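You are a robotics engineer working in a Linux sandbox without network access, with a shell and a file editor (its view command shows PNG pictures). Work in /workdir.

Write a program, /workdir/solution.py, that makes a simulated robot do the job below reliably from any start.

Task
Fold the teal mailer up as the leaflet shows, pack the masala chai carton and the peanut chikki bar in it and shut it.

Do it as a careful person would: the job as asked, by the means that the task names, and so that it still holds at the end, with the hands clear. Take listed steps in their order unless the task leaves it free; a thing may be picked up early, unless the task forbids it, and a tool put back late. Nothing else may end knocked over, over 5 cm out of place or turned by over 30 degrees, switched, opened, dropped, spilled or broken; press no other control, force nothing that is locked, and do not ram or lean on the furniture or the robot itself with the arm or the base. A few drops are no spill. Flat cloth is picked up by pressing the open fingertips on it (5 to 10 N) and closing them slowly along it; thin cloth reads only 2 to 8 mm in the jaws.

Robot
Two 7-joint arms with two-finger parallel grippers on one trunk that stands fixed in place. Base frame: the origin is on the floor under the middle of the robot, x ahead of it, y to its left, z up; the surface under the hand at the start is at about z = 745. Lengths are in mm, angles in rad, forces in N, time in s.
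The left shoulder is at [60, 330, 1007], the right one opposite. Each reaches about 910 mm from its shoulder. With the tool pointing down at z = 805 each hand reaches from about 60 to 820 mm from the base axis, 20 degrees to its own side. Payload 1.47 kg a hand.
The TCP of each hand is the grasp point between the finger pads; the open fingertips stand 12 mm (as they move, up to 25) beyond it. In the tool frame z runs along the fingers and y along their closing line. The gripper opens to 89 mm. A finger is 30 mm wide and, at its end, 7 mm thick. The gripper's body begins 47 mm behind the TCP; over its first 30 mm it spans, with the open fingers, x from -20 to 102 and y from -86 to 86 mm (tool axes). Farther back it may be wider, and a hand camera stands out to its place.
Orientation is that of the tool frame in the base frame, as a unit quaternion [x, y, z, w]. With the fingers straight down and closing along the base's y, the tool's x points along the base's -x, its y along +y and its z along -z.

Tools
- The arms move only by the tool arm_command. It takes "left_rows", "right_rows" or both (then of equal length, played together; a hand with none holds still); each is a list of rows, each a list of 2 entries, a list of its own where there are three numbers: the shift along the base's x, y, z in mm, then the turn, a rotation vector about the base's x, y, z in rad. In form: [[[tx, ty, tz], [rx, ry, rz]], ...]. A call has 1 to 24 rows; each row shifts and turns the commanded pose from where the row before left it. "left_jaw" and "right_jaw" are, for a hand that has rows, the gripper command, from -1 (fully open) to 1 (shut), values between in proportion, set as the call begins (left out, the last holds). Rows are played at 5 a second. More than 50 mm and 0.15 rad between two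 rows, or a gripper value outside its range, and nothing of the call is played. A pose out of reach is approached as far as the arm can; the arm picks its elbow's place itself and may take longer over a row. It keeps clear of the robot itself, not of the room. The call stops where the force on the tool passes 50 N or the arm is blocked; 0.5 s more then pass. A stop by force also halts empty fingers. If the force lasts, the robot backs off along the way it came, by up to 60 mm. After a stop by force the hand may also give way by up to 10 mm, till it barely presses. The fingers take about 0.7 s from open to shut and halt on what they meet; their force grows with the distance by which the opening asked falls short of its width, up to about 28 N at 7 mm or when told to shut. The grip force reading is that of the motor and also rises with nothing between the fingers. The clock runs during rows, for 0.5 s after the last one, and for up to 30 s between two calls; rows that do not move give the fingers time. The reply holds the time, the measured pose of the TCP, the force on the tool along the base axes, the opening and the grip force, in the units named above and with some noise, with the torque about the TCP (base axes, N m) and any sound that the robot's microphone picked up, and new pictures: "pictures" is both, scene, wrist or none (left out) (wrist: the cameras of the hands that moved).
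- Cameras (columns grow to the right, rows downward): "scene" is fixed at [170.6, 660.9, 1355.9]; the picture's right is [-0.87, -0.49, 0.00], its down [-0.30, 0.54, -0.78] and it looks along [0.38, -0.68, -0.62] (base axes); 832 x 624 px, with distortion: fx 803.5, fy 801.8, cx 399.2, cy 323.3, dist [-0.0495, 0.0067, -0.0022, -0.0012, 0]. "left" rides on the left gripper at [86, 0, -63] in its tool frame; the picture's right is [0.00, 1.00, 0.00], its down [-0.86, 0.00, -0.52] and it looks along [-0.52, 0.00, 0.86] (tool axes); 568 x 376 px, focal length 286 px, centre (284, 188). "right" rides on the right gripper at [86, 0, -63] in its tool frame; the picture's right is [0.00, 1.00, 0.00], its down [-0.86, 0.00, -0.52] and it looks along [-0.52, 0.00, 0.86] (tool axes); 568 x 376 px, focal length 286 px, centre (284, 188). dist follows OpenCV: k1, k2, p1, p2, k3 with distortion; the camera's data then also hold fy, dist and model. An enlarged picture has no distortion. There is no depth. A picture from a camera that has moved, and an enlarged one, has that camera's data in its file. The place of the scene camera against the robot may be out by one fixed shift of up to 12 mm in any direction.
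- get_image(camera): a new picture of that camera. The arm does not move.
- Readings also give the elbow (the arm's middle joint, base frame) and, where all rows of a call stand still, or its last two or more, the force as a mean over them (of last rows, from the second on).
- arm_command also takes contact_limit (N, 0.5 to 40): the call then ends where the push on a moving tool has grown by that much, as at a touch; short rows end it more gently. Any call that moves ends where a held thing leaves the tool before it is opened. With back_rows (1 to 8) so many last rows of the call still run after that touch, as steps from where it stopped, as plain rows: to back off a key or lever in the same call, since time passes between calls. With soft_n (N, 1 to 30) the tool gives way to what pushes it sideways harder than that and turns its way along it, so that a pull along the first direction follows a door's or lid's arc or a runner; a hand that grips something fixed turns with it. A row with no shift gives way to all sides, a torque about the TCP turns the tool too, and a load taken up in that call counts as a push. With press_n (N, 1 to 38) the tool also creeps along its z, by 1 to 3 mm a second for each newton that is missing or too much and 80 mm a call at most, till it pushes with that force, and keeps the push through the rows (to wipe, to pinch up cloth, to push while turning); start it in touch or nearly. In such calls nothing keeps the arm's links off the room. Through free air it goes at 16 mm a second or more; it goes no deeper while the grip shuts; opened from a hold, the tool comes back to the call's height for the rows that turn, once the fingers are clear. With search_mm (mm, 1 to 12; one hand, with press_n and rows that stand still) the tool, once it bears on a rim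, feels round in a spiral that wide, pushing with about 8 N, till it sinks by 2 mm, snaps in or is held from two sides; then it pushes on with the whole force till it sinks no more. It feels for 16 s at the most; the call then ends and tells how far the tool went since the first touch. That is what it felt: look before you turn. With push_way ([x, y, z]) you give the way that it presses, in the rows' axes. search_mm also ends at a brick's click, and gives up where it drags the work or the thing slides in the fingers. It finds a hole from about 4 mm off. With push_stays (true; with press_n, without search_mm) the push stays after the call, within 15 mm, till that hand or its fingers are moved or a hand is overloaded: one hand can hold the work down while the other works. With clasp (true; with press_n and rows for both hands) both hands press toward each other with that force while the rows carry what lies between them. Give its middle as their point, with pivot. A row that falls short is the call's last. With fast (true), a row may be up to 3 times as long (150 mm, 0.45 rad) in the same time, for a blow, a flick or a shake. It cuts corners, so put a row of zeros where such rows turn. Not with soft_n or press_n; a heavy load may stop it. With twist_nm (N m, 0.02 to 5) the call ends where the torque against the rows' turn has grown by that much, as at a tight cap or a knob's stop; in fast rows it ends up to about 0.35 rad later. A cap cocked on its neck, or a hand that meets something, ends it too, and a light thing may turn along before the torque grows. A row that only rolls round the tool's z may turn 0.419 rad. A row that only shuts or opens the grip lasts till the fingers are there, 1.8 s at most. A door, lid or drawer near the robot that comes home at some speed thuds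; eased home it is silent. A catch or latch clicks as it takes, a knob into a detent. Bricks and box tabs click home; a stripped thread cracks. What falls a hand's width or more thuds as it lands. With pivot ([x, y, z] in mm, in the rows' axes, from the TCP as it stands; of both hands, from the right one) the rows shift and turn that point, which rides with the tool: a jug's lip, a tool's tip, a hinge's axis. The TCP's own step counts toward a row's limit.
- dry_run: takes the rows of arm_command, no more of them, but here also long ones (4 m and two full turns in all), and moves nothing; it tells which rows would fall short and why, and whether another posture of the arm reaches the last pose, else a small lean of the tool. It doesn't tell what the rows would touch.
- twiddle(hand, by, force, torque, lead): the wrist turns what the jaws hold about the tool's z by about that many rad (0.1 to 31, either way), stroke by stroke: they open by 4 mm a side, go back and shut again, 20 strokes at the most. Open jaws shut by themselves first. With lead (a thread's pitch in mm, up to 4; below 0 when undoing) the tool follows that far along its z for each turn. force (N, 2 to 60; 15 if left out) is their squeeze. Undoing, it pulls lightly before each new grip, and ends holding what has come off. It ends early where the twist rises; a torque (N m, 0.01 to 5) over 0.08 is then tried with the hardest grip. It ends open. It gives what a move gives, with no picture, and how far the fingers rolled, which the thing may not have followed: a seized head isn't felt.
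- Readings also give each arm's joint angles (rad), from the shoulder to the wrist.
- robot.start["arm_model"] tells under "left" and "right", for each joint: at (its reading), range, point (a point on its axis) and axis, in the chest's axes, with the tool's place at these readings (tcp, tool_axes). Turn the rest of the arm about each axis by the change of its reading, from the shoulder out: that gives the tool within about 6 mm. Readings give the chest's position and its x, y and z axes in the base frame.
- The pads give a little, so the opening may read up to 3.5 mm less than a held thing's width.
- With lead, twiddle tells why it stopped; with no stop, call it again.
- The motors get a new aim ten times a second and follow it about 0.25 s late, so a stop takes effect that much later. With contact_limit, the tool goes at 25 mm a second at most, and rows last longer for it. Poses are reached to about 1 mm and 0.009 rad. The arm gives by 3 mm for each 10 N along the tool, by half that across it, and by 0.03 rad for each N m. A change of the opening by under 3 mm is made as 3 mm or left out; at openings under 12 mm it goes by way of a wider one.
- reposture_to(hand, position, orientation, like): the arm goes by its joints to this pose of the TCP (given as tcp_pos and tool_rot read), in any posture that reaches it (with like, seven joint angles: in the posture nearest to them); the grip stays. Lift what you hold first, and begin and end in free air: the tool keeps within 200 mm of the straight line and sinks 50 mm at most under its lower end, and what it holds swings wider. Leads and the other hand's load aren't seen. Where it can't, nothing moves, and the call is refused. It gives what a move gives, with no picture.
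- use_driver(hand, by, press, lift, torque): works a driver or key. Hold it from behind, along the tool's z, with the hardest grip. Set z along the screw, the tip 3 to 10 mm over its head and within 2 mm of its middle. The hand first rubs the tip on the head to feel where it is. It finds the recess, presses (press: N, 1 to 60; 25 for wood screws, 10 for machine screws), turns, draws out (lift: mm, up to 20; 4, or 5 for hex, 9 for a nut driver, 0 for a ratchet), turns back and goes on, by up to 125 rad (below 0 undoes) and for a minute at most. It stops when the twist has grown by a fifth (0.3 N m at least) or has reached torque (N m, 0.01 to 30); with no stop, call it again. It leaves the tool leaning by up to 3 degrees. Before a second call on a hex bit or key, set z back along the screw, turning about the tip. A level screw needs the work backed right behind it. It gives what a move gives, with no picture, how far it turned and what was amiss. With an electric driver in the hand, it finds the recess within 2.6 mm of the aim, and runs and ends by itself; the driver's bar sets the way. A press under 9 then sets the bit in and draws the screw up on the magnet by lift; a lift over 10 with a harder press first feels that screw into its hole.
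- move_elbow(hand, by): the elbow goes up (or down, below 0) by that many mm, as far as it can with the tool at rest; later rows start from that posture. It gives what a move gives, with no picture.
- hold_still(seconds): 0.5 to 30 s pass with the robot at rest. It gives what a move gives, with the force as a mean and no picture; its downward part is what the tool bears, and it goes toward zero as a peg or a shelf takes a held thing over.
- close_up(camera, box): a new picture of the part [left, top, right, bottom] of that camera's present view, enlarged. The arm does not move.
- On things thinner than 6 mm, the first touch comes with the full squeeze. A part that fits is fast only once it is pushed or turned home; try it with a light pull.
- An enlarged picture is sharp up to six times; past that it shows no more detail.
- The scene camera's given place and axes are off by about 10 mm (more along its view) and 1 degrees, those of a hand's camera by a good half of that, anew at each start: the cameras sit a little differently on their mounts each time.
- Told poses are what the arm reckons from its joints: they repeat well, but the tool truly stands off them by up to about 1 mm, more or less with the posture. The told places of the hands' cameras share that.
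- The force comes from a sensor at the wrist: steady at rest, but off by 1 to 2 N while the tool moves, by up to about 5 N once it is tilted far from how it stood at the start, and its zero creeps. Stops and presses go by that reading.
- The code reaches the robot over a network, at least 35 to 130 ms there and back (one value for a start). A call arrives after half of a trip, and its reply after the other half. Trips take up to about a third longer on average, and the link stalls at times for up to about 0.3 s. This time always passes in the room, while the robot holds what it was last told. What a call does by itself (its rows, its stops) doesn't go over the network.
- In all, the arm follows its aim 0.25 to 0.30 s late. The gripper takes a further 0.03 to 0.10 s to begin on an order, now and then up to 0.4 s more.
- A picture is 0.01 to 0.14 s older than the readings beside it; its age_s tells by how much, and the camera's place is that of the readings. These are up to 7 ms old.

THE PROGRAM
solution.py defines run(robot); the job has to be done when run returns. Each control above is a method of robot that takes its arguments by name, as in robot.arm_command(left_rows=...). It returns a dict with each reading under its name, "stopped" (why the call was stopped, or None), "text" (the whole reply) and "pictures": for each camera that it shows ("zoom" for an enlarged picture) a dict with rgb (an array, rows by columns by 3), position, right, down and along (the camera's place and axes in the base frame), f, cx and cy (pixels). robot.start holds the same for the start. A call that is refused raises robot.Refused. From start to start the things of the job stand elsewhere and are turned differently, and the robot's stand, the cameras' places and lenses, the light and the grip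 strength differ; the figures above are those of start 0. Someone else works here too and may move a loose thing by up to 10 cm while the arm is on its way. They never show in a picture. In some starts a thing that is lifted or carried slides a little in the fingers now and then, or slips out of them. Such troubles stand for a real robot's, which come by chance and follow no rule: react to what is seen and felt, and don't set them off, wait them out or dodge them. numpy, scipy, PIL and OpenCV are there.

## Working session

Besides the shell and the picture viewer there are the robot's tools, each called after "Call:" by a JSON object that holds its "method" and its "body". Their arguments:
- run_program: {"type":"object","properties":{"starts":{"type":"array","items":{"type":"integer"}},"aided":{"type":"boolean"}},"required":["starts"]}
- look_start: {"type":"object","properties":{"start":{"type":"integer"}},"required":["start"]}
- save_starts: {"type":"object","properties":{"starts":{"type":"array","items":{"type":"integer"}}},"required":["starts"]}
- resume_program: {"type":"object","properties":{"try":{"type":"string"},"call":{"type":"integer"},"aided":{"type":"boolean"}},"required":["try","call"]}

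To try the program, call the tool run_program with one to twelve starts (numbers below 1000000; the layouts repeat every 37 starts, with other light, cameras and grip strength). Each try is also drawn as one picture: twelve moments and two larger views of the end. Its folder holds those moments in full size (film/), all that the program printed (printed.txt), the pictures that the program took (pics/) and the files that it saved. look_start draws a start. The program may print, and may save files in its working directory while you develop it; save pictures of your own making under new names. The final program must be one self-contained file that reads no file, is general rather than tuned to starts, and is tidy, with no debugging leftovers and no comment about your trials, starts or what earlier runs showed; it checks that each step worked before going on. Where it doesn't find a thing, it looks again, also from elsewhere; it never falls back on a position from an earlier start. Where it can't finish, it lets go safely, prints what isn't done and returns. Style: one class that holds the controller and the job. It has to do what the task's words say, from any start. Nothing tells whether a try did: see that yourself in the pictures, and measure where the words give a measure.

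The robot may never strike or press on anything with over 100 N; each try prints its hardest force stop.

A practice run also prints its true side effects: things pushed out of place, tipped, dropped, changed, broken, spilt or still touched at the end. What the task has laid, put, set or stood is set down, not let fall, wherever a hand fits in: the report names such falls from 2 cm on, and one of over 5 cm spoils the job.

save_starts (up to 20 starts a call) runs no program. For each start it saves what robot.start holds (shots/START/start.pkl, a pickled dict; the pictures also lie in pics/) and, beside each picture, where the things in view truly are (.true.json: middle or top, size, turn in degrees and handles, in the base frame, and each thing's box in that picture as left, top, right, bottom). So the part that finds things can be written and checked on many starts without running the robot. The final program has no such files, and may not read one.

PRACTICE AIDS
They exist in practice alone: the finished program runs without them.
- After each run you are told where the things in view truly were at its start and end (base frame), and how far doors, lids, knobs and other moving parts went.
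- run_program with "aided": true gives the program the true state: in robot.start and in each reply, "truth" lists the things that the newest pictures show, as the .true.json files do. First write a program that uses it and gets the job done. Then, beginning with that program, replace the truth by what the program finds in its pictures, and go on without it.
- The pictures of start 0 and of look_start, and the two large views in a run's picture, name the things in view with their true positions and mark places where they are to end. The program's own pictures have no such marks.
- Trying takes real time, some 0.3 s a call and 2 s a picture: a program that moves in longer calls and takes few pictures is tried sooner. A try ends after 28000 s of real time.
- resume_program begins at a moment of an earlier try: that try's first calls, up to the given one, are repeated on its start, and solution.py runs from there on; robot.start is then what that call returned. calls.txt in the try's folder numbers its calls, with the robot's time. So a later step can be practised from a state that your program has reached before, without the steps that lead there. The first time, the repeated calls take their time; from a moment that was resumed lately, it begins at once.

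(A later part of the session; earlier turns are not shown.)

Call:
{"method": "run_program", "body": {"starts": [54,55,57,59,60,61,62,63,65,66,67,68], "aided": true}}

```text
start 54: the program ran to its end; ended at 386 s after 218 calls; force stops 0; side effects: none; picture: runs/074_start54/film.png
truly, at the start (base frame, mm): teal mailer middle [575.0, 19.0, 746.0], turned -99.0 degrees; masala chai carton middle [744.0, 335.0, 755.0], turned 49.0 degrees; teal mailer inside top [579.0, 18.0, 748.0], turned -99.0 degrees; peanut chikki bar middle [786.0, -186.0, 753.0], turned -90.0 degrees; press cap middle [593.0, -570.0, 793.0], turned 9.0 degrees; press piston middle [633.0, -660.0, 760.0], turned 9.0 degrees; gram flour dough middle [670.0, -765.0, 781.0], turned 9.0 degrees; dough saucer middle [670.0, -765.0, 749.0], turned 9.0 degrees; steel gathiya die middle [648.0, -475.0, 767.0], turned 9.0 degrees; die rest middle [694.0, -468.0, 755.0], turned -81.0 degrees
truly, at the end (base frame, mm): teal mailer middle [502.0, -1.0, 746.0], turned -82.0 degrees; masala chai carton middle [744.0, 335.0, 755.0], turned 49.0 degrees; teal mailer inside top [506.0, -1.0, 748.0], turned -82.0 degrees; peanut chikki bar middle [786.0, -186.0, 753.0], turned -90.0 degrees; teal mailer tuck flap middle [558.0, 6.0, 947.0], turned to 0.0 degrees (shut 90.0, open 0.0); teal mailer left lid wing middle [545.0, 111.0, 865.0], turned to -0.2 degrees (shut 90.0, open 0.0); teal mailer right lid wing middle [573.0, -98.0, 865.0], turned to 1.4 degrees (shut 90.0, open 0.0); teal mailer lid middle [559.0, 6.0, 864.0], turned to 0.9 degrees (shut 90.0, open 0.0); teal mailer right wall top middle [515.0, -91.0, 810.0], turned to 86.0 degrees (shut 90.0, open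 0.0); teal mailer left wall top middle [490.0, 88.0, 810.0], turned to 84.8 degrees (shut 90.0, open 0.0); teal mailer right front ear middle [484.0, -95.0, 777.0], turned to 89.5 degrees (shut 90.0, open 0.0); teal mailer right outer wall middle [515.0, -94.0, 778.0], turned to 89.6 degrees (shut 90.0, open 0.0); teal mailer right inner wall middle [514.0, -87.0, 779.0], turned to 93.4 degrees (shut 90.0, open 0.0); teal mailer left inner wall middle [491.0, 84.0, 779.0], turned to 94.6 degrees (shut 90.0, open 0.0); teal mailer left outer wall middle [490.0, 91.0, 778.0], turned to 89.6 degrees (shut 90.0, open 0.0); teal mailer left front ear middle [459.0, 84.0, 777.0], turned to 89.7 degrees (shut 90.0, open 0.0)
truly, parts that move: teal mailer left front ear turns from 90 (shut) to 0 (open) degrees: -0 at the start, -22.5 to 162.4 on the way, 89.7 at the end; teal mailer front wall turns from 90 (shut) to 0 (open) degrees: 0 at the start, 0 to 144.6 on the way, 90.1 at the end; teal mailer left outer wall turns from 90 (shut) to 0 (open) degrees: -0 at the start, -0 to 90.5 on the way, 89.6 at the end; teal mailer left wall top turns from 90 (shut) to 0 (open) degrees: 0 at the start, 0 to 99.1 on the way, 84.8 at the end; teal mailer left inner wall turns from 90 (shut) to 0 (open) degrees: 0 at the start, 0 to 109 on the way, 94.6 at the end; teal mailer right front ear turns from 90 (shut) to 0 (open) degrees: -0 at the start, -22.5 to 161.8 on the way, 89.5 at the end; teal mailer right inner wall turns from 90 (shut) to 0 (open) degrees: 0 at the start, 0 to 108.8 on the way, 93.4 at the end; teal mailer right wall top turns from 90 (shut) to 0 (open) degrees: 0 at the start, -0.3 to 99.2 on the way, 86 at the end
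Trouble in packing the masala chai carton: it found no way there; nothing moved.
Trouble in packing the masala chai carton: it found no way there; nothing moved.
Trouble in packing the masala chai carton: it found no way there; nothing moved.
Trouble in packing the masala chai carton: it found no way there; nothing moved.
stopped at step 11

start 55: the program ran to its end; ended at 394 s after 219 calls; force stops 0; side effects: none; picture: runs/074_start55/film.png
truly, at the start (base frame, mm): teal mailer middle [564.0, -215.0, 746.0], turned -82.0 degrees; masala chai carton middle [667.0, 37.0, 755.0], turned -138.0 degrees; teal mailer inside top [568.0, -215.0, 748.0], turned -82.0 degrees; peanut chikki bar middle [512.0, -503.0, 753.0], turned 46.0 degrees; teal mailer right front ear middle [494.0, -341.0, 746.0], turned to -0.0 degrees (shut 90.0, open 0.0); teal mailer right inner wall middle [591.0, -408.0, 746.0], turned to 0.0 degrees (shut 90.0, open 0.0); teal mailer right wall top middle [586.0, -374.0, 746.0], turned to 0.0 degrees (shut 90.0, open 0.0); teal mailer right outer wall middle [581.0, -339.0, 746.0], turned to -0.0 degrees (shut 90.0, open 0.0); steel gathiya die middle [452.0, -678.0, 767.0], turned -13.0 degrees; die rest middle [497.0, -688.0, 755.0], turned -103.0 degrees; teal mailer front wall middle [477.0, -228.0, 746.0], turned to 0.0 degrees (shut 90.0, open 0.0); brass sev die middle [542.0, -699.0, 767.0], turned -13.0 degrees; teal mailer right back ear middle [666.0, -317.0, 746.0], turned to 0.0 degrees (shut 90.0, open 0.0); press cap middle [366.0, -746.0, 793.0], turned -13.0 degrees; teal mailer back wall middle [651.0, -203.0, 746.0], turned to -0.0 degrees (shut 90.0, open 0.0); teal mailer right lid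 wing middle [752.0, -296.0, 746.0], turned to 0.0 degrees (shut 90.0, open 0.0)
truly, at the end (base frame, mm): teal mailer middle [495.0, -148.0, 746.0], turned -104.0 degrees; masala chai carton middle [667.0, 37.0, 755.0], turned -138.0 degrees; teal mailer inside top [499.0, -149.0, 748.0], turned -104.0 degrees; peanut chikki bar middle [512.0, -503.0, 753.0], turned 46.0 degrees; teal mailer tuck flap middle [550.0, -161.0, 947.0], turned to -0.0 degrees (shut 90.0, open 0.0); teal mailer left lid wing middle [576.0, -59.0, 865.0], turned to 1.4 degrees (shut 90.0, open 0.0); teal mailer right lid wing middle [525.0, -264.0, 865.0], turned to -0.4 degrees (shut 90.0, open 0.0); teal mailer lid middle [550.0, -162.0, 864.0], turned to 0.9 degrees (shut 90.0, open 0.0); teal mailer right wall top middle [473.0, -235.0, 810.0], turned to 85.4 degrees (shut 90.0, open 0.0); teal mailer left wall top middle [517.0, -60.0, 810.0], turned to 83.5 degrees (shut 90.0, open 0.0); teal mailer right front ear middle [443.0, -227.0, 777.0], turned to 89.8 degrees (shut 90.0, open 0.0); teal mailer right outer wall middle [472.0, -238.0, 778.0], turned to 89.6 degrees (shut 90.0, open 0.0); teal mailer right inner wall middle [474.0, -231.0, 779.0], turned to 93.9 degrees (shut 90.0, open 0.0); teal mailer left inner wall middle [517.0, -64.0, 779.0], turned to 95.8 degrees (shut 90.0, open 0.0); teal mailer left outer wall middle [518.0, -57.0, 778.0], turned to 89.6 degrees (shut 90.0, open 0.0); teal mailer front wall middle [441.0, -134.0, 778.0], turned to 90.2 degrees (shut 90.0, open 0.0)
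truly, parts that move: teal mailer right front ear turns from 90 (shut) to 0 (open) degrees: -0 at the start, -26.8 to 164.5 on the way, 89.8 at the end; teal mailer right inner wall turns from 90 (shut) to 0 (open) degrees: 0 at the start, 0 to 108.4 on the way, 93.9 at the end; teal mailer right wall top turns from 90 (shut) to 0 (open) degrees: 0 at the start, 0 to 99 on the way, 85.4 at the end; teal mailer right outer wall turns from 90 (shut) to 0 (open) degrees: -0 at the start, -0 to 90.5 on the way, 89.6 at the end; teal mailer front wall turns from 90 (shut) to 0 (open) degrees: 0 at the start, 0 to 146.1 on the way, 90.2 at the end; teal mailer right back ear turns from 90 (shut) to 0 (open) degrees: 0 at the start, -45.4 to 166.5 on the way, 89.9 at the end; teal mailer back wall turns from 90 (shut) to 0 (open) degrees: -0 at the start, -0 to 152.7 on the way, 89.4 at the end; teal mailer right lid wing turns from 90 (shut) to 0 (open) degrees: 0 at the start, -0.4 to 3.7 on the way, -0.4 at the end
Trouble in packing the masala chai carton: it found no way there; nothing moved.
Trouble in packing the masala chai carton: it found no way there; nothing moved.
Trouble in packing the masala chai carton: it found no way there; nothing moved.
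Trouble in packing the masala chai carton: it found no way there; nothing moved.
stopped at step 11

start 57: the program ran to its end; ended at 591 s after 313 calls; force stops 0; side effects: none; picture: runs/074_start57/film.png
truly, at the start (base frame, mm): teal mailer middle [566.0, 132.0, 746.0], turned -70.0 degrees; masala chai carton middle [568.0, 456.0, 755.0], turned 178.0 degrees; teal mailer inside top [570.0, 133.0, 748.0], turned -70.0 degrees; peanut chikki bar middle [551.0, -203.0, 753.0], turned 62.0 degrees; teal mailer right front ear middle [524.0, -6.0, 746.0], turned to -0.0 degrees (shut 90.0, open 0.0); teal mailer front wall middle [484.0, 102.0, 746.0], turned to 0.0 degrees (shut 90.0, open 0.0); teal mailer right outer wall middle [609.0, 15.0, 746.0], turned to -0.0 degrees (shut 90.0, open 0.0); teal mailer right wall top middle [621.0, -18.0, 746.0], turned to 0.0 degrees (shut 90.0, open 0.0); teal mailer right inner wall middle [633.0, -50.0, 746.0], turned to 0.0 degrees (shut 90.0, open 0.0); teal mailer right back ear middle [687.0, 54.0, 746.0], turned to 0.0 degrees (shut 90.0, open 0.0); teal mailer left front ear middle [445.0, 210.0, 746.0], turned to -0.0 degrees (shut 90.0, open 0.0); teal mailer left inner wall middle [499.0, 314.0, 746.0], turned to 0.0 degrees (shut 90.0, open 0.0); teal mailer back wall middle [649.0, 162.0, 746.0], turned to -0.0 degrees (shut 90.0, open 0.0); teal mailer left wall top middle [511.0, 282.0, 746.0], turned to 0.0 degrees (shut 90.0, open 0.0); teal mailer left outer wall middle [523.0, 249.0, 746.0], turned to -0.0 degrees (shut 90.0, open 0.0); teal mailer right lid wing middle [766.0, 94.0, 746.0], turned to 0.0 degrees (shut 90.0, open 0.0)
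truly, at the end (base frame, mm): teal mailer middle [505.0, 98.0, 746.0], turned -84.0 degrees; teal mailer right wall top middle [514.0, 8.0, 810.0], turned to 84.5 degrees (shut 90.0, open 0.0); teal mailer right lid wing middle [514.0, 19.0, 784.0], turned to 95.3 degrees (shut 90.0, open 0.0); teal mailer right outer wall middle [515.0, 5.0, 778.0], turned to 89.6 degrees (shut 90.0, open 0.0); teal mailer right inner wall middle [514.0, 12.0, 779.0], turned to 94.8 degrees (shut 90.0, open 0.0); teal mailer lid middle [505.0, 98.0, 807.0], turned to 91.5 degrees (shut 90.0, open 0.0); teal mailer front wall middle [448.0, 92.0, 778.0], turned to 89.5 degrees (shut 90.0, open 0.0); teal mailer tuck flap middle [451.0, 92.0, 777.0], turned to 88.1 degrees (shut 90.0, open 0.0); teal mailer back wall middle [561.0, 104.0, 778.0], turned to 90.9 degrees (shut 90.0, open 0.0); teal mailer left wall top middle [496.0, 188.0, 810.0], turned to 85.3 degrees (shut 90.0, open 0.0); teal mailer left lid wing middle [498.0, 176.0, 784.0], turned to 98.5 degrees (shut 90.0, open 0.0); teal mailer left inner wall middle [496.0, 184.0, 779.0], turned to 94.0 degrees (shut 90.0, open 0.0); teal mailer left outer wall middle [495.0, 191.0, 778.0], turned to 89.6 degrees (shut 90.0, open 0.0); die rest middle [649.0, -350.0, 755.0], turned -85.0 degrees; brass sev die middle [695.0, -346.0, 767.0], turned 5.0 degrees; press cap middle [542.0, -445.0, 793.0], turned 5.0 degrees
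truly, parts that move: teal mailer right front ear turns from 90 (shut) to 0 (open) degrees: -0 at the start, -27.6 to 162.6 on the way, 89.6 at the end; teal mailer front wall turns from 90 (shut) to 0 (open) degrees: 0 at the start, 0 to 146.4 on the way, 89.5 at the end; teal mailer right outer wall turns from 90 (shut) to 0 (open) degrees: -0 at the start, -0.5 to 90.5 on the way, 89.6 at the end; teal mailer right wall top turns from 90 (shut) to 0 (open) degrees: 0 at the start, -0.4 to 99.2 on the way, 84.5 at the end; teal mailer right inner wall turns from 90 (shut) to 0 (open) degrees: 0 at the start, 0 to 108.7 on the way, 94.8 at the end; teal mailer right back ear turns from 90 (shut) to 0 (open) degrees: 0 at the start, -53.9 to 162.3 on the way, 89.5 at the end; teal mailer left front ear turns from 90 (shut) to 0 (open) degrees: -0 at the start, -27.6 to 165 on the way, 89.5 at the end; teal mailer left inner wall turns from 90 (shut) to 0 (open) degrees: 0 at the start, 0 to 109 on the way, 94 at the end
The mailer is folded, packed and shut.

start 59: the program ran to its end; ended at 607 s after 311 calls; force stops 0; side effects: none; picture: runs/074_start59/film.png
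truly, at the start (base frame, mm): teal mailer middle [504.0, 25.0, 746.0], turned -70.0 degrees; masala chai carton middle [403.0, 276.0, 755.0], turned -46.0 degrees; teal mailer inside top [508.0, 26.0, 748.0], turned -70.0 degrees; peanut chikki bar middle [577.0, -299.0, 753.0], turned 33.0 degrees; press cap middle [504.0, -586.0, 793.0], turned 9.0 degrees; press piston middle [543.0, -676.0, 760.0], turned 9.0 degrees; gram flour dough middle [580.0, -782.0, 781.0], turned 9.0 degrees; dough saucer middle [580.0, -782.0, 749.0], turned 9.0 degrees; steel gathiya die middle [559.0, -492.0, 767.0], turned 9.0 degrees; teal mailer left front ear middle [384.0, 104.0, 746.0], turned to -0.0 degrees (shut 90.0, open 0.0); teal mailer left wall top middle [450.0, 175.0, 746.0], turned to 0.0 degrees (shut 90.0, open 0.0); teal mailer left inner wall middle [438.0, 208.0, 746.0], turned to 0.0 degrees (shut 90.0, open 0.0); teal mailer left outer wall middle [462.0, 143.0, 746.0], turned to -0.0 degrees (shut 90.0, open 0.0); die rest middle [604.0, -484.0, 755.0], turned -81.0 degrees; teal mailer front wall middle [422.0, -5.0, 746.0], turned to 0.0 degrees (shut 90.0, open 0.0); brass sev die middle [650.0, -477.0, 767.0], turned 9.0 degrees
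truly, at the end (base frame, mm): teal mailer right wall top middle [468.0, -116.0, 810.0], turned to 86.6 degrees (shut 90.0, open 0.0); teal mailer right lid wing middle [466.0, -105.0, 784.0], turned to 97.4 degrees (shut 90.0, open 0.0); teal mailer right outer wall middle [468.0, -119.0, 778.0], turned to 89.6 degrees (shut 90.0, open 0.0); teal mailer right inner wall middle [467.0, -112.0, 779.0], turned to 92.8 degrees (shut 90.0, open 0.0); teal mailer lid middle [451.0, -27.0, 807.0], turned to 91.4 degrees (shut 90.0, open 0.0); teal mailer front wall middle [394.0, -38.0, 778.0], turned to 89.4 degrees (shut 90.0, open 0.0); teal mailer tuck flap middle [397.0, -38.0, 777.0], turned to 88.1 degrees (shut 90.0, open 0.0); teal mailer back wall middle [505.0, -16.0, 778.0], turned to 90.9 degrees (shut 90.0, open 0.0); teal mailer left wall top middle [432.0, 61.0, 810.0], turned to 85.7 degrees (shut 90.0, open 0.0); teal mailer left lid wing middle [436.0, 52.0, 784.0], turned to 93.7 degrees (shut 90.0, open 0.0); teal mailer left inner wall middle [433.0, 57.0, 779.0], turned to 93.7 degrees (shut 90.0, open 0.0); teal mailer left outer wall middle [432.0, 64.0, 778.0], turned to 89.6 degrees (shut 90.0, open 0.0); die rest middle [604.0, -484.0, 755.0], turned -81.0 degrees; brass sev die middle [650.0, -477.0, 767.0], turned 9.0 degrees
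truly, parts that move: teal mailer left front ear turns from 90 (shut) to 0 (open) degrees: -0 at the start, -25.4 to 164.4 on the way, 89.5 at the end; teal mailer left wall top turns from 90 (shut) to 0 (open) degrees: 0 at the start, 0 to 99.1 on the way, 85.7 at the end; teal mailer left inner wall turns from 90 (shut) to 0 (open) degrees: 0 at the start, 0 to 108.9 on the way, 93.7 at the end; teal mailer left outer wall turns from 90 (shut) to 0 (open) degrees: -0 at the start, -0 to 90.5 on the way, 89.6 at the end; teal mailer front wall turns from 90 (shut) to 0 (open) degrees: 0 at the start, 0 to 145.7 on the way, 89.4 at the end; teal mailer left back ear turns from 90 (shut) to 0 (open) degrees: 0 at the start, -46.5 to 163.3 on the way, 89.5 at the end; teal mailer back wall turns from 90 (shut) to 0 (open) degrees: -0 at the start, -0 to 153 on the way, 90.9 at the end; teal mailer right front ear turns from 90 (shut) to 0 (open) degrees: -0 at the start, -25.4 to 162.5 on the way, 89.6 at the end
The mailer is folded, packed and shut.

start 60: the program ran to its end; ended at 624 s after 334 calls; force stops 1, the hardest at 50 N; side effects: none; picture: runs/074_start60/film.png
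truly, at the start (base frame, mm): teal mailer middle [534.0, 1.0, 746.0], turned -83.0 degrees; masala chai carton middle [489.0, 298.0, 755.0], turned 132.0 degrees; teal mailer inside top [538.0, 2.0, 748.0], turned -83.0 degrees; peanut chikki bar middle [522.0, -315.0, 753.0], turned 162.0 degrees; teal mailer right front ear middle [461.0, -123.0, 746.0], turned to -0.0 degrees (shut 90.0, open 0.0); teal mailer left front ear middle [435.0, 105.0, 746.0], turned to -0.0 degrees (shut 90.0, open 0.0); teal mailer right outer wall middle [548.0, -123.0, 746.0], turned to -0.0 degrees (shut 90.0, open 0.0); teal mailer right wall top middle [552.0, -158.0, 746.0], turned to 0.0 degrees (shut 90.0, open 0.0); teal mailer left wall top middle [516.0, 160.0, 746.0], turned to 0.0 degrees (shut 90.0, open 0.0); teal mailer left outer wall middle [520.0, 125.0, 746.0], turned to -0.0 degrees (shut 90.0, open 0.0); teal mailer left inner wall middle [512.0, 194.0, 746.0], turned to 0.0 degrees (shut 90.0, open 0.0); teal mailer right inner wall middle [556.0, -192.0, 746.0], turned to 0.0 degrees (shut 90.0, open 0.0); teal mailer front wall middle [447.0, -9.0, 746.0], turned to 0.0 degrees (shut 90.0, open 0.0); teal mailer left back ear middle [607.0, 125.0, 746.0], turned to 0.0 degrees (shut 90.0, open 0.0); teal mailer right back ear middle [633.0, -103.0, 746.0], turned to 0.0 degrees (shut 90.0, open 0.0); teal mailer back wall middle [622.0, 11.0, 746.0], turned to -0.0 degrees (shut 90.0, open 0.0)
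truly, at the end (base frame, mm): teal mailer right wall top middle [502.0, -93.0, 810.0], turned to 86.0 degrees (shut 90.0, open 0.0); teal mailer right lid wing middle [503.0, -81.0, 784.0], turned to 97.4 degrees (shut 90.0, open 0.0); teal mailer right outer wall middle [503.0, -96.0, 778.0], turned to 89.6 degrees (shut 90.0, open 0.0); teal mailer right inner wall middle [502.0, -89.0, 779.0], turned to 93.3 degrees (shut 90.0, open 0.0); teal mailer lid middle [496.0, -3.0, 807.0], turned to 91.5 degrees (shut 90.0, open 0.0); teal mailer front wall middle [439.0, -7.0, 778.0], turned to 89.5 degrees (shut 90.0, open 0.0); teal mailer tuck flap middle [442.0, -7.0, 777.0], turned to 88.1 degrees (shut 90.0, open 0.0); teal mailer back wall middle [552.0, 1.0, 778.0], turned to 90.9 degrees (shut 90.0, open 0.0); teal mailer left wall top middle [489.0, 87.0, 810.0], turned to 85.0 degrees (shut 90.0, open 0.0); teal mailer left lid wing middle [491.0, 78.0, 784.0], turned to 93.4 degrees (shut 90.0, open 0.0); teal mailer left inner wall middle [489.0, 83.0, 779.0], turned to 94.4 degrees (shut 90.0, open 0.0); teal mailer left outer wall middle [489.0, 91.0, 778.0], turned to 89.6 degrees (shut 90.0, open 0.0); die rest middle [586.0, -491.0, 755.0], turned -90.0 degrees; brass sev die middle [632.0, -491.0, 767.0], turned 0.0 degrees
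truly, parts that move: teal mailer right front ear turns from 90 (shut) to 0 (open) degrees: -0 at the start, -27.9 to 161.3 on the way, 89.8 at the end; teal mailer left front ear turns from 90 (shut) to 0 (open) degrees: -0 at the start, -27.9 to 163.5 on the way, 89.5 at the end; teal mailer right outer wall turns from 90 (shut) to 0 (open) degrees: -0 at the start, -0 to 90.4 on the way, 89.6 at the end; teal mailer right wall top turns from 90 (shut) to 0 (open) degrees: 0 at the start, -0.4 to 99.2 on the way, 86 at the end; teal mailer left wall top turns from 90 (shut) to 0 (open) degrees: 0 at the start, -0.3 to 99.1 on the way, 85 at the end; teal mailer left outer wall turns from 90 (shut) to 0 (open) degrees: -0 at the start, -0.1 to 90.5 on the way, 89.6 at the end; teal mailer left inner wall turns from 90 (shut) to 0 (open) degrees: 0 at the start, 0 to 108.9 on the way, 94.4 at the end; teal mailer right inner wall turns from 90 (shut) to 0 (open) degrees: 0 at the start, 0 to 108.6 on the way, 93.3 at the end
Trouble in folding up the front wall: the arm was stopped (stopped in row 12 (left hand): the force on the tool passed its limit at 50 N (the readings are from after the stop); the commanded pose is now the measured one).
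The mailer is folded, packed and shut.

start 61: the program ran to its end; ended at 603 s after 304 calls; force stops 0; side effects: none; picture: runs/074_start61/film.png
truly, at the start (base frame, mm): teal mailer middle [439.0, 132.0, 746.0], turned -61.0 degrees; masala chai carton middle [487.0, 424.0, 755.0], turned 78.0 degrees; teal mailer inside top [443.0, 134.0, 748.0], turned -61.0 degrees; peanut chikki bar middle [690.0, -132.0, 753.0], turned -96.0 degrees; press cap middle [444.0, -491.0, 793.0], turned 5.0 degrees; press piston middle [478.0, -583.0, 760.0], turned 5.0 degrees; steel gathiya die middle [505.0, -400.0, 767.0], turned 5.0 degrees; gram flour dough middle [508.0, -691.0, 781.0], turned 5.0 degrees; teal mailer left outer wall middle [379.0, 242.0, 746.0], turned to -0.0 degrees (shut 90.0, open 0.0); die rest middle [550.0, -395.0, 755.0], turned -85.0 degrees; teal mailer left wall top middle [362.0, 272.0, 746.0], turned to 0.0 degrees (shut 90.0, open 0.0); teal mailer left inner wall middle [345.0, 302.0, 746.0], turned to 0.0 degrees (shut 90.0, open 0.0); teal mailer left back ear middle [460.0, 275.0, 746.0], turned to 0.0 degrees (shut 90.0, open 0.0); brass sev die middle [596.0, -391.0, 767.0], turned 5.0 degrees; dough saucer middle [508.0, -691.0, 749.0], turned 5.0 degrees; teal mailer left front ear middle [308.0, 191.0, 746.0], turned to -0.0 degrees (shut 90.0, open 0.0)
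truly, at the end (base frame, mm): teal mailer middle [429.0, 38.0, 746.0], turned -80.0 degrees; teal mailer right wall top middle [445.0, -51.0, 810.0], turned to 87.1 degrees (shut 90.0, open 0.0); teal mailer right lid wing middle [445.0, -41.0, 784.0], turned to 93.3 degrees (shut 90.0, open 0.0); teal mailer right outer wall middle [446.0, -54.0, 778.0], turned to 89.6 degrees (shut 90.0, open 0.0); teal mailer right inner wall middle [445.0, -47.0, 779.0], turned to 92.2 degrees (shut 90.0, open 0.0); teal mailer lid middle [430.0, 38.0, 807.0], turned to 91.4 degrees (shut 90.0, open 0.0); teal mailer front wall middle [373.0, 28.0, 778.0], turned to 89.4 degrees (shut 90.0, open 0.0); teal mailer tuck flap middle [376.0, 29.0, 777.0], turned to 88.1 degrees (shut 90.0, open 0.0); teal mailer back wall middle [484.0, 48.0, 778.0], turned to 90.9 degrees (shut 90.0, open 0.0); teal mailer left wall top middle [413.0, 127.0, 810.0], turned to 85.3 degrees (shut 90.0, open 0.0); teal mailer left lid wing middle [416.0, 118.0, 784.0], turned to 93.0 degrees (shut 90.0, open 0.0); teal mailer left inner wall middle [414.0, 123.0, 779.0], turned to 94.0 degrees (shut 90.0, open 0.0); teal mailer left outer wall middle [413.0, 130.0, 778.0], turned to 89.6 degrees (shut 90.0, open 0.0); die rest middle [550.0, -395.0, 755.0], turned -85.0 degrees; brass sev die middle [596.0, -391.0, 767.0], turned 5.0 degrees
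truly, parts that move: teal mailer left outer wall turns from 90 (shut) to 0 (open) degrees: -0 at the start, -0 to 90.4 on the way, 89.6 at the end; teal mailer left wall top turns from 90 (shut) to 0 (open) degrees: 0 at the start, 0 to 99.3 on the way, 85.3 at the end; teal mailer left inner wall turns from 90 (shut) to 0 (open) degrees: 0 at the start, 0 to 108.9 on the way, 94 at the end; teal mailer left back ear turns from 90 (shut) to 0 (open) degrees: 0 at the start, -45.1 to 163.4 on the way, 89.5 at the end; teal mailer left front ear turns from 90 (shut) to 0 (open) degrees: -0 at the start, -25.1 to 162.3 on the way, 89.5 at the end; teal mailer back wall turns from 90 (shut) to 0 (open) degrees: -0 at the start, -0 to 152.6 on the way, 90.9 at the end; teal mailer front wall turns from 90 (shut) to 0 (open) degrees: 0 at the start, 0 to 145.6 on the way, 89.4 at the end; teal mailer left lid wing turns from 90 (shut) to 0 (open) degrees: 0 at the start, 0 to 160.3 on the way, 93 at the end
The mailer is folded, packed and shut.

start 62: the program ran to its end; ended at 600 s after 307 calls; force stops 0; side effects: none; picture: runs/074_start62/film.png
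truly, at the start (base frame, mm): teal mailer middle [441.0, 142.0, 746.0], turned -80.0 degrees; masala chai carton middle [408.0, 447.0, 755.0], turned 103.0 degrees; teal mailer inside top [445.0, 143.0, 748.0], turned -80.0 degrees; peanut chikki bar middle [586.0, -125.0, 753.0], turned 63.0 degrees; teal mailer right inner wall middle [475.0, -49.0, 746.0], turned to 0.0 degrees (shut 90.0, open 0.0); teal mailer right wall top middle [469.0, -15.0, 746.0], turned to 0.0 degrees (shut 90.0, open 0.0); teal mailer right outer wall middle [463.0, 19.0, 746.0], turned to -0.0 degrees (shut 90.0, open 0.0); teal mailer right back ear middle [546.0, 44.0, 746.0], turned to 0.0 degrees (shut 90.0, open 0.0); teal mailer right lid wing middle [632.0, 70.0, 746.0], turned to 0.0 degrees (shut 90.0, open 0.0); teal mailer right front ear middle [376.0, 14.0, 746.0], turned to -0.0 degrees (shut 90.0, open 0.0); teal mailer back wall middle [528.0, 158.0, 746.0], turned to -0.0 degrees (shut 90.0, open 0.0); teal mailer lid middle [612.0, 173.0, 746.0], turned to -0.0 degrees (shut 90.0, open 0.0); teal mailer front wall middle [354.0, 127.0, 746.0], turned to -0.0 degrees (shut 90.0, open 0.0); steel gathiya die middle [586.0, -291.0, 767.0], turned 13.0 degrees; brass sev die middle [676.0, -270.0, 767.0], turned 13.0 degrees; die rest middle [631.0, -281.0, 755.0], turned -77.0 degrees
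truly, at the end (base frame, mm): teal mailer right wall top middle [445.0, 17.0, 810.0], turned to 85.3 degrees (shut 90.0, open 0.0); teal mailer right lid wing middle [443.0, 28.0, 784.0], turned to 96.2 degrees (shut 90.0, open 0.0); teal mailer right outer wall middle [446.0, 14.0, 778.0], turned to 89.6 degrees (shut 90.0, open 0.0); teal mailer right inner wall middle [444.0, 21.0, 779.0], turned to 94.0 degrees (shut 90.0, open 0.0); teal mailer lid middle [423.0, 105.0, 807.0], turned to 91.4 degrees (shut 90.0, open 0.0); teal mailer front wall middle [367.0, 91.0, 778.0], turned to 89.4 degrees (shut 90.0, open 0.0); teal mailer back wall middle [477.0, 119.0, 778.0], turned to 90.9 degrees (shut 90.0, open 0.0); teal mailer left wall top middle [400.0, 192.0, 810.0], turned to 85.0 degrees (shut 90.0, open 0.0); teal mailer left lid wing middle [404.0, 182.0, 784.0], turned to 95.8 degrees (shut 90.0, open 0.0); teal mailer left inner wall middle [401.0, 188.0, 779.0], turned to 94.3 degrees (shut 90.0, open 0.0); teal mailer left outer wall middle [399.0, 195.0, 778.0], turned to 89.6 degrees (shut 90.0, open 0.0); steel gathiya die middle [586.0, -291.0, 767.0], turned 13.0 degrees; die rest middle [631.0, -281.0, 755.0], turned -77.0 degrees; brass sev die middle [676.0, -270.0, 767.0], turned 13.0 degrees; press cap middle [538.0, -389.0, 793.0], turned 13.0 degrees
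truly, parts that move: teal mailer right inner wall turns from 90 (shut) to 0 (open) degrees: 0 at the start, 0 to 108.8 on the way, 94 at the end; teal mailer right wall top turns from 90 (shut) to 0 (open) degrees: 0 at the start, -0.2 to 99.4 on the way, 85.3 at the end; teal mailer right outer wall turns from 90 (shut) to 0 (open) degrees: -0 at the start, -0.7 to 90.4 on the way, 89.6 at the end; teal mailer right back ear turns from 90 (shut) to 0 (open) degrees: 0 at the start, -50.5 to 158 on the way, 89.5 at the end; teal mailer right lid wing turns from 90 (shut) to 0 (open) degrees: 0 at the start, 0 to 166.5 on the way, 96.2 at the end; teal mailer right front ear turns from 90 (shut) to 0 (open) degrees: -0 at the start, -26.6 to 163.3 on the way, 89.6 at the end; teal mailer back wall turns from 90 (shut) to 0 (open) degrees: -0 at the start, -0 to 154 on the way, 90.9 at the end; teal mailer lid turns from 90 (shut) to 0 (open) degrees: -0 at the start, -7.1 to 91.5 on the way, 91.4 at the end
The mailer is folded, packed and shut.

start 63: the program ran to its end; ended at 442 s after 252 calls; force stops 0; side effects: none; picture: runs/074_start63/film.png
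truly, at the start (base frame, mm): teal mailer middle [559.0, -95.0, 746.0], turned -73.0 degrees; masala chai carton middle [558.0, 185.0, 755.0], turned -26.0 degrees; teal mailer inside top [563.0, -94.0, 748.0], turned -73.0 degrees; peanut chikki bar middle [747.0, -260.0, 753.0], turned 136.0 degrees; teal mailer left inner wall middle [503.0, 91.0, 746.0], turned to 0.0 degrees (shut 90.0, open 0.0); teal mailer left wall top middle [513.0, 58.0, 746.0], turned to 0.0 degrees (shut 90.0, open 0.0); teal mailer left outer wall middle [523.0, 25.0, 746.0], turned to -0.0 degrees (shut 90.0, open 0.0); teal mailer left back ear middle [609.0, 40.0, 746.0], turned to 0.0 degrees (shut 90.0, open 0.0); teal mailer left lid wing middle [696.0, 56.0, 746.0], turned to 0.0 degrees (shut 90.0, open 0.0); teal mailer left front ear middle [443.0, -10.0, 746.0], turned to -0.0 degrees (shut 90.0, open 0.0); press cap middle [491.0, -636.0, 793.0], turned -5.0 degrees; teal mailer back wall middle [643.0, -69.0, 746.0], turned to -0.0 degrees (shut 90.0, open 0.0); press piston middle [508.0, -733.0, 760.0], turned -5.0 degrees; teal mailer lid middle [726.0, -44.0, 746.0], turned to -0.0 degrees (shut 90.0, open 0.0); teal mailer front wall middle [475.0, -120.0, 746.0], turned to 0.0 degrees (shut 90.0, open 0.0); steel gathiya die middle [566.0, -557.0, 767.0], turned -5.0 degrees
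truly, at the end (base frame, mm): teal mailer middle [530.0, -103.0, 746.0], turned -96.0 degrees; masala chai carton middle [532.0, -79.0, 758.0], turned -96.0 degrees; teal mailer inside top [534.0, -104.0, 748.0], turned -96.0 degrees; peanut chikki bar middle [741.0, -249.0, 753.0], turned 145.0 degrees; teal mailer tuck flap middle [590.0, -110.0, 947.0], turned to -0.0 degrees (shut 90.0, open 0.0); teal mailer right lid wing middle [578.0, -214.0, 865.0], turned to -0.9 degrees (shut 90.0, open 0.0); teal mailer left lid wing middle [598.0, -5.0, 865.0], turned to 1.2 degrees (shut 90.0, open 0.0); teal mailer lid middle [588.0, -109.0, 864.0], turned to -0.7 degrees (shut 90.0, open 0.0); teal mailer left wall top middle [540.0, -14.0, 810.0], turned to 84.6 degrees (shut 90.0, open 0.0); teal mailer right wall top middle [521.0, -193.0, 810.0], turned to 85.3 degrees (shut 90.0, open 0.0); teal mailer left front ear middle [508.0, -11.0, 777.0], turned to 89.5 degrees (shut 90.0, open 0.0); teal mailer left outer wall middle [540.0, -10.0, 778.0], turned to 89.6 degrees (shut 90.0, open 0.0); teal mailer left inner wall middle [539.0, -18.0, 779.0], turned to 94.8 degrees (shut 90.0, open 0.0); teal mailer right outer wall middle [521.0, -197.0, 778.0], turned to 89.6 degrees (shut 90.0, open 0.0); teal mailer right inner wall middle [521.0, -189.0, 779.0], turned to 94.1 degrees (shut 90.0, open 0.0); teal mailer right front ear middle [490.0, -190.0, 777.0], turned to 89.7 degrees (shut 90.0, open 0.0)
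truly, parts that move: teal mailer left inner wall turns from 90 (shut) to 0 (open) degrees: 0 at the start, 0 to 109 on the way, 94.8 at the end; teal mailer left wall top turns from 90 (shut) to 0 (open) degrees: 0 at the start, -0.3 to 99.2 on the way, 84.6 at the end; teal mailer left outer wall turns from 90 (shut) to 0 (open) degrees: -0 at the start, -0 to 90.4 on the way, 89.6 at the end; teal mailer left back ear turns from 90 (shut) to 0 (open) degrees: 0 at the start, -40.4 to 159.8 on the way, 89.5 at the end; teal mailer left lid wing turns from 90 (shut) to 0 (open) degrees: 0 at the start, 0 to 1.2 on the way, 1.2 at the end; teal mailer left front ear turns from 90 (shut) to 0 (open) degrees: -0 at the start, -27.4 to 161.3 on the way, 89.5 at the end; teal mailer back wall turns from 90 (shut) to 0 (open) degrees: -0 at the start, -0 to 151.4 on the way, 89.5 at the end; teal mailer lid turns from 90 (shut) to 0 (open) degrees: -0 at the start, -0.7 to 6.7 on the way, -0.7 at the end
Trouble in packing the peanut chikki bar: it found no way there; nothing moved.
Trouble in packing the peanut chikki bar: it found no way there; nothing moved.
Trouble in packing the peanut chikki bar: it found no way there; nothing moved.
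Trouble in packing the peanut chikki bar: it found no way there; nothing moved.
stopped at step 12

start 65: the program ran to its end; ended at 409 s after 217 calls; force stops 0; side effects: none; picture: runs/074_start65/film.png
truly, at the start (base frame, mm): teal mailer middle [538.0, -146.0, 746.0], turned -86.0 degrees; masala chai carton middle [729.0, 134.0, 755.0], turned -54.0 degrees; teal mailer inside top [542.0, -146.0, 748.0], turned -86.0 degrees; peanut chikki bar middle [685.0, -402.0, 753.0], turned 42.0 degrees; teal mailer right front ear middle [459.0, -267.0, 746.0], turned to -0.0 degrees (shut 90.0, open 0.0); teal mailer right inner wall middle [551.0, -340.0, 746.0], turned to 0.0 degrees (shut 90.0, open 0.0); teal mailer right wall top middle [549.0, -306.0, 746.0], turned to 0.0 degrees (shut 90.0, open 0.0); teal mailer right outer wall middle [546.0, -271.0, 746.0], turned to -0.0 degrees (shut 90.0, open 0.0); teal mailer front wall middle [451.0, -152.0, 746.0], turned to 0.0 degrees (shut 90.0, open 0.0); teal mailer right back ear middle [632.0, -255.0, 746.0], turned to 0.0 degrees (shut 90.0, open 0.0); steel gathiya die middle [496.0, -614.0, 767.0], turned -11.0 degrees; die rest middle [542.0, -622.0, 755.0], turned -101.0 degrees; press cap middle [413.0, -684.0, 793.0], turned -11.0 degrees; brass sev die middle [587.0, -631.0, 767.0], turned -11.0 degrees; teal mailer back wall middle [626.0, -140.0, 746.0], turned to -0.0 degrees (shut 90.0, open 0.0)
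truly, at the end (base frame, mm): teal mailer middle [527.0, -52.0, 746.0], turned -105.0 degrees; masala chai carton middle [729.0, 134.0, 755.0], turned -54.0 degrees; teal mailer inside top [531.0, -53.0, 748.0], turned -105.0 degrees; peanut chikki bar middle [685.0, -402.0, 753.0], turned 42.0 degrees; teal mailer tuck flap middle [582.0, -66.0, 947.0], turned to 0.0 degrees (shut 90.0, open 0.0); teal mailer left lid wing middle [609.0, 36.0, 865.0], turned to 1.0 degrees (shut 90.0, open 0.0); teal mailer right lid wing middle [556.0, -168.0, 865.0], turned to -0.5 degrees (shut 90.0, open 0.0); teal mailer lid middle [582.0, -66.0, 864.0], turned to 0.9 degrees (shut 90.0, open 0.0); teal mailer right wall top middle [504.0, -139.0, 810.0], turned to 84.1 degrees (shut 90.0, open 0.0); teal mailer left wall top middle [550.0, 36.0, 810.0], turned to 82.8 degrees (shut 90.0, open 0.0); teal mailer right front ear middle [474.0, -131.0, 777.0], turned to 89.7 degrees (shut 90.0, open 0.0); teal mailer right outer wall middle [503.0, -142.0, 778.0], turned to 89.6 degrees (shut 90.0, open 0.0); teal mailer right inner wall middle [505.0, -135.0, 779.0], turned to 95.2 degrees (shut 90.0, open 0.0); teal mailer left inner wall middle [549.0, 32.0, 779.0], turned to 96.5 degrees (shut 90.0, open 0.0); teal mailer left outer wall middle [551.0, 39.0, 778.0], turned to 89.6 degrees (shut 90.0, open 0.0); teal mailer left front ear middle [520.0, 44.0, 777.0], turned to 89.5 degrees (shut 90.0, open 0.0)
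truly, parts that move: teal mailer right front ear turns from 90 (shut) to 0 (open) degrees: -0 at the start, -24.7 to 162.1 on the way, 89.7 at the end; teal mailer right inner wall turns from 90 (shut) to 0 (open) degrees: 0 at the start, 0 to 108.6 on the way, 95.2 at the end; teal mailer right wall top turns from 90 (shut) to 0 (open) degrees: 0 at the start, 0 to 99.1 on the way, 84.1 at the end; teal mailer right outer wall turns from 90 (shut) to 0 (open) degrees: -0 at the start, -0 to 90.5 on the way, 89.6 at the end; teal mailer front wall turns from 90 (shut) to 0 (open) degrees: 0 at the start, 0 to 145.4 on the way, 90.1 at the end; teal mailer right back ear turns from 90 (shut) to 0 (open) degrees: 0 at the start, -39.1 to 170.4 on the way, 90 at the end; teal mailer back wall turns from 90 (shut) to 0 (open) degrees: -0 at the start, -0 to 151.1 on the way, 89.4 at the end; teal mailer left front ear turns from 90 (shut) to 0 (open) degrees: -0 at the start, -24.7 to 163.6 on the way, 89.5 at the end
Trouble in packing the masala chai carton: it found no way there; nothing moved.
Trouble in packing the masala chai carton: it found no way there; nothing moved.
Trouble in packing the masala chai carton: it found no way there; nothing moved.
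Trouble in packing the masala chai carton: it found no way there; nothing moved.
stopped at step 11

start 66: the program ran to its end; ended at 632 s after 321 calls; force stops 0; side effects: none; picture: runs/074_start66/film.png
truly, at the start (base frame, mm): teal mailer middle [463.0, 126.0, 746.0], turned -68.0 degrees; masala chai carton middle [582.0, 377.0, 755.0], turned 124.0 degrees; teal mailer inside top [467.0, 128.0, 748.0], turned -68.0 degrees; peanut chikki bar middle [730.0, -60.0, 753.0], turned 59.0 degrees; press cap middle [497.0, -430.0, 793.0], turned 8.0 degrees; teal mailer left inner wall middle [391.0, 307.0, 746.0], turned to 0.0 degrees (shut 90.0, open 0.0); teal mailer left wall top middle [403.0, 275.0, 746.0], turned to 0.0 degrees (shut 90.0, open 0.0); teal mailer left outer wall middle [416.0, 242.0, 746.0], turned to -0.0 degrees (shut 90.0, open 0.0); teal mailer left back ear middle [501.0, 265.0, 746.0], turned to 0.0 degrees (shut 90.0, open 0.0); press piston middle [535.0, -521.0, 760.0], turned 8.0 degrees; teal mailer left front ear middle [340.0, 201.0, 746.0], turned to -0.0 degrees (shut 90.0, open 0.0); gram flour dough middle [570.0, -627.0, 781.0], turned 8.0 degrees; teal mailer left lid wing middle [586.0, 289.0, 746.0], turned to 0.0 degrees (shut 90.0, open 0.0); dough saucer middle [570.0, -627.0, 749.0], turned 8.0 degrees; steel gathiya die middle [554.0, -336.0, 767.0], turned 8.0 degrees; teal mailer back wall middle [545.0, 159.0, 746.0], turned to -0.0 degrees (shut 90.0, open 0.0)
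truly, at the end (base frame, mm): teal mailer right wall top middle [455.0, -44.0, 810.0], turned to 86.2 degrees (shut 90.0, open 0.0); teal mailer right lid wing middle [456.0, -33.0, 784.0], turned to 97.5 degrees (shut 90.0, open 0.0); teal mailer right outer wall middle [456.0, -47.0, 778.0], turned to 89.6 degrees (shut 90.0, open 0.0); teal mailer right inner wall middle [455.0, -40.0, 779.0], turned to 93.2 degrees (shut 90.0, open 0.0); teal mailer lid middle [449.0, 46.0, 807.0], turned to 91.4 degrees (shut 90.0, open 0.0); teal mailer front wall middle [391.0, 41.0, 778.0], turned to 89.4 degrees (shut 90.0, open 0.0); teal mailer tuck flap middle [394.0, 41.0, 777.0], turned to 88.1 degrees (shut 90.0, open 0.0); teal mailer back wall middle [504.0, 50.0, 778.0], turned to 90.9 degrees (shut 90.0, open 0.0); teal mailer left wall top middle [441.0, 136.0, 810.0], turned to 85.6 degrees (shut 90.0, open 0.0); teal mailer left lid wing middle [443.0, 126.0, 784.0], turned to 93.4 degrees (shut 90.0, open 0.0); teal mailer left inner wall middle [441.0, 132.0, 779.0], turned to 93.7 degrees (shut 90.0, open 0.0); teal mailer left outer wall middle [440.0, 139.0, 778.0], turned to 89.6 degrees (shut 90.0, open 0.0); steel gathiya die middle [554.0, -336.0, 767.0], turned 8.0 degrees; die rest middle [599.0, -330.0, 755.0], turned -82.0 degrees; brass sev die middle [645.0, -324.0, 767.0], turned 8.0 degrees; press cap middle [497.0, -430.0, 793.0], turned 8.0 degrees
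truly, parts that move: teal mailer left inner wall turns from 90 (shut) to 0 (open) degrees: 0 at the start, 0 to 108.6 on the way, 93.7 at the end; teal mailer left wall top turns from 90 (shut) to 0 (open) degrees: 0 at the start, 0 to 99.3 on the way, 85.6 at the end; teal mailer left outer wall turns from 90 (shut) to 0 (open) degrees: -0 at the start, -0 to 90.4 on the way, 89.6 at the end; teal mailer left back ear turns from 90 (shut) to 0 (open) degrees: 0 at the start, -57.7 to 162.4 on the way, 89.5 at the end; teal mailer left front ear turns from 90 (shut) to 0 (open) degrees: -0 at the start, -26.1 to 159.7 on the way, 89.5 at the end; teal mailer left lid wing turns from 90 (shut) to 0 (open) degrees: 0 at the start, 0 to 161.5 on the way, 93.4 at the end; teal mailer back wall turns from 90 (shut) to 0 (open) degrees: -0 at the start, -0 to 156 on the way, 90.9 at the end; teal mailer front wall turns from 90 (shut) to 0 (open) degrees: 0 at the start, 0 to 145.9 on the way, 89.4 at the end
The mailer is folded, packed and shut.

start 67: the program ran to its end; ended at 582 s after 308 calls; force stops 0; side effects: none; picture: runs/074_start67/film.png
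truly, at the start (base frame, mm): teal mailer middle [592.0, 90.0, 746.0], turned -109.0 degrees; masala chai carton middle [488.0, 336.0, 755.0], turned 157.0 degrees; teal mailer inside top [596.0, 88.0, 748.0], turned -109.0 degrees; peanut chikki bar middle [516.0, -288.0, 753.0], turned -103.0 degrees; teal mailer left front ear middle [547.0, 226.0, 746.0], turned to -0.0 degrees (shut 90.0, open 0.0); teal mailer front wall middle [509.0, 118.0, 746.0], turned to 0.0 degrees (shut 90.0, open 0.0); teal mailer right inner wall middle [531.0, -94.0, 746.0], turned to 0.0 degrees (shut 90.0, open 0.0); teal mailer left outer wall middle [632.0, 208.0, 746.0], turned to -0.0 degrees (shut 90.0, open 0.0); teal mailer right wall top middle [541.0, -62.0, 746.0], turned to 0.0 degrees (shut 90.0, open 0.0); teal mailer left wall top middle [643.0, 241.0, 746.0], turned to 0.0 degrees (shut 90.0, open 0.0); teal mailer right front ear middle [474.0, 8.0, 746.0], turned to -0.0 degrees (shut 90.0, open 0.0); teal mailer left inner wall middle [654.0, 274.0, 746.0], turned to 0.0 degrees (shut 90.0, open 0.0); teal mailer right outer wall middle [553.0, -29.0, 746.0], turned to -0.0 degrees (shut 90.0, open 0.0); teal mailer right back ear middle [638.0, -47.0, 746.0], turned to 0.0 degrees (shut 90.0, open 0.0); teal mailer left back ear middle [711.0, 171.0, 746.0], turned to 0.0 degrees (shut 90.0, open 0.0); teal mailer back wall middle [676.0, 62.0, 746.0], turned to -0.0 degrees (shut 90.0, open 0.0)
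truly, at the end (base frame, mm): teal mailer middle [500.0, 4.0, 746.0], turned -88.0 degrees; teal mailer right wall top middle [504.0, -87.0, 810.0], turned to 85.1 degrees (shut 90.0, open 0.0); teal mailer right lid wing middle [504.0, -75.0, 784.0], turned to 97.8 degrees (shut 90.0, open 0.0); teal mailer right outer wall middle [504.0, -90.0, 778.0], turned to 89.6 degrees (shut 90.0, open 0.0); teal mailer right inner wall middle [503.0, -83.0, 779.0], turned to 94.2 degrees (shut 90.0, open 0.0); teal mailer lid middle [500.0, 4.0, 807.0], turned to 91.4 degrees (shut 90.0, open 0.0); teal mailer front wall middle [443.0, 1.0, 778.0], turned to 89.4 degrees (shut 90.0, open 0.0); teal mailer tuck flap middle [446.0, 1.0, 777.0], turned to 88.2 degrees (shut 90.0, open 0.0); teal mailer back wall middle [556.0, 6.0, 778.0], turned to 91.0 degrees (shut 90.0, open 0.0); teal mailer left wall top middle [496.0, 94.0, 810.0], turned to 83.6 degrees (shut 90.0, open 0.0); teal mailer left lid wing middle [497.0, 83.0, 784.0], turned to 95.7 degrees (shut 90.0, open 0.0); teal mailer left inner wall middle [496.0, 90.0, 779.0], turned to 95.7 degrees (shut 90.0, open 0.0); teal mailer left outer wall middle [496.0, 97.0, 778.0], turned to 89.6 degrees (shut 90.0, open 0.0); steel gathiya die middle [578.0, -435.0, 767.0], turned 2.0 degrees; die rest middle [624.0, -433.0, 755.0], turned -88.0 degrees; brass sev die middle [670.0, -432.0, 767.0], turned 2.0 degrees
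truly, parts that move: teal mailer left front ear turns from 90 (shut) to 0 (open) degrees: -0 at the start, -25.4 to 164 on the way, 89.5 at the end; teal mailer front wall turns from 90 (shut) to 0 (open) degrees: 0 at the start, 0 to 145.8 on the way, 89.4 at the end; teal mailer right inner wall turns from 90 (shut) to 0 (open) degrees: 0 at the start, 0 to 109.2 on the way, 94.2 at the end; teal mailer left outer wall turns from 90 (shut) to 0 (open) degrees: -0 at the start, -0 to 90.5 on the way, 89.6 at the end; teal mailer right wall top turns from 90 (shut) to 0 (open) degrees: 0 at the start, -0.3 to 99.1 on the way, 85.1 at the end; teal mailer left wall top turns from 90 (shut) to 0 (open) degrees: 0 at the start, 0 to 99.1 on the way, 83.6 at the end; teal mailer right front ear turns from 90 (shut) to 0 (open) degrees: -0 at the start, -25.4 to 161.4 on the way, 89.5 at the end; teal mailer left inner wall turns from 90 (shut) to 0 (open) degrees: 0 at the start, -0.1 to 109.2 on the way, 95.7 at the end
The mailer is folded, packed and shut.

start 68: the program ran to its end; ended at 600 s after 303 calls; force stops 0; side effects: none; picture: runs/074_start68/film.png
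truly, at the start (base frame, mm): teal mailer middle [540.0, 56.0, 746.0], turned -100.0 degrees; masala chai carton middle [639.0, 365.0, 755.0], turned -179.0 degrees; teal mailer inside top [544.0, 55.0, 748.0], turned -100.0 degrees; peanut chikki bar middle [508.0, -223.0, 753.0], turned 107.0 degrees; teal mailer left front ear middle [475.0, 184.0, 746.0], turned to -0.0 degrees (shut 90.0, open 0.0); teal mailer right front ear middle [434.0, -42.0, 746.0], turned to -0.0 degrees (shut 90.0, open 0.0); teal mailer front wall middle [453.0, 71.0, 746.0], turned to -0.0 degrees (shut 90.0, open 0.0); teal mailer left outer wall middle [562.0, 179.0, 746.0], turned to -0.0 degrees (shut 90.0, open 0.0); teal mailer left wall top middle [568.0, 213.0, 746.0], turned to 0.0 degrees (shut 90.0, open 0.0); teal mailer left inner wall middle [574.0, 247.0, 746.0], turned to 0.0 degrees (shut 90.0, open 0.0); teal mailer right wall top middle [511.0, -102.0, 746.0], turned to 0.0 degrees (shut 90.0, open 0.0); teal mailer right inner wall middle [505.0, -135.0, 746.0], turned to 0.0 degrees (shut 90.0, open 0.0); teal mailer right outer wall middle [518.0, -67.0, 746.0], turned to -0.0 degrees (shut 90.0, open 0.0); teal mailer left back ear middle [645.0, 154.0, 746.0], turned to 0.0 degrees (shut 90.0, open 0.0); teal mailer right back ear middle [605.0, -73.0, 746.0], turned to 0.0 degrees (shut 90.0, open 0.0); teal mailer back wall middle [627.0, 40.0, 746.0], turned to -0.0 degrees (shut 90.0, open 0.0)
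truly, at the end (base frame, mm): teal mailer right wall top middle [533.0, -20.0, 810.0], turned to 83.4 degrees (shut 90.0, open 0.0); teal mailer right lid wing middle [534.0, -9.0, 784.0], turned to 95.4 degrees (shut 90.0, open 0.0); teal mailer right outer wall middle [533.0, -23.0, 778.0], turned to 89.6 degrees (shut 90.0, open 0.0); teal mailer right inner wall middle [533.0, -16.0, 779.0], turned to 95.9 degrees (shut 90.0, open 0.0); teal mailer lid middle [532.0, 70.0, 807.0], turned to 91.5 degrees (shut 90.0, open 0.0); teal mailer front wall middle [474.0, 69.0, 778.0], turned to 89.4 degrees (shut 90.0, open 0.0); teal mailer tuck flap middle [477.0, 69.0, 777.0], turned to 88.1 degrees (shut 90.0, open 0.0); teal mailer back wall middle [587.0, 72.0, 778.0], turned to 90.9 degrees (shut 90.0, open 0.0); teal mailer left wall top middle [529.0, 161.0, 810.0], turned to 84.4 degrees (shut 90.0, open 0.0); teal mailer left lid wing middle [530.0, 150.0, 784.0], turned to 95.5 degrees (shut 90.0, open 0.0); teal mailer left inner wall middle [529.0, 157.0, 779.0], turned to 94.9 degrees (shut 90.0, open 0.0); teal mailer left outer wall middle [529.0, 164.0, 778.0], turned to 89.6 degrees (shut 90.0, open 0.0); steel gathiya die middle [592.0, -410.0, 767.0], turned 0.0 degrees; die rest middle [638.0, -410.0, 755.0], turned -90.0 degrees; brass sev die middle [684.0, -410.0, 767.0], turned 0.0 degrees; leaflet middle [941.0, -48.0, 878.0], turned -104.0 degrees
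truly, parts that move: teal mailer left front ear turns from 90 (shut) to 0 (open) degrees: -0 at the start, -27.9 to 162.4 on the way, 89.5 at the end; teal mailer right front ear turns from 90 (shut) to 0 (open) degrees: -0 at the start, -27.9 to 162.8 on the way, 89.6 at the end; teal mailer front wall turns from 90 (shut) to 0 (open) degrees: -0 at the start, -0 to 146.7 on the way, 89.4 at the end; teal mailer left outer wall turns from 90 (shut) to 0 (open) degrees: -0 at the start, -0 to 90.5 on the way, 89.6 at the end; teal mailer left wall top turns from 90 (shut) to 0 (open) degrees: 0 at the start, 0 to 99.1 on the way, 84.4 at the end; teal mailer left inner wall turns from 90 (shut) to 0 (open) degrees: 0 at the start, 0 to 109 on the way, 94.9 at the end; teal mailer right wall top turns from 90 (shut) to 0 (open) degrees: 0 at the start, -0.3 to 99.1 on the way, 83.4 at the end; teal mailer right inner wall turns from 90 (shut) to 0 (open) degrees: 0 at the start, 0 to 109 on the way, 95.9 at the end
The mailer is folded, packed and shut.
```

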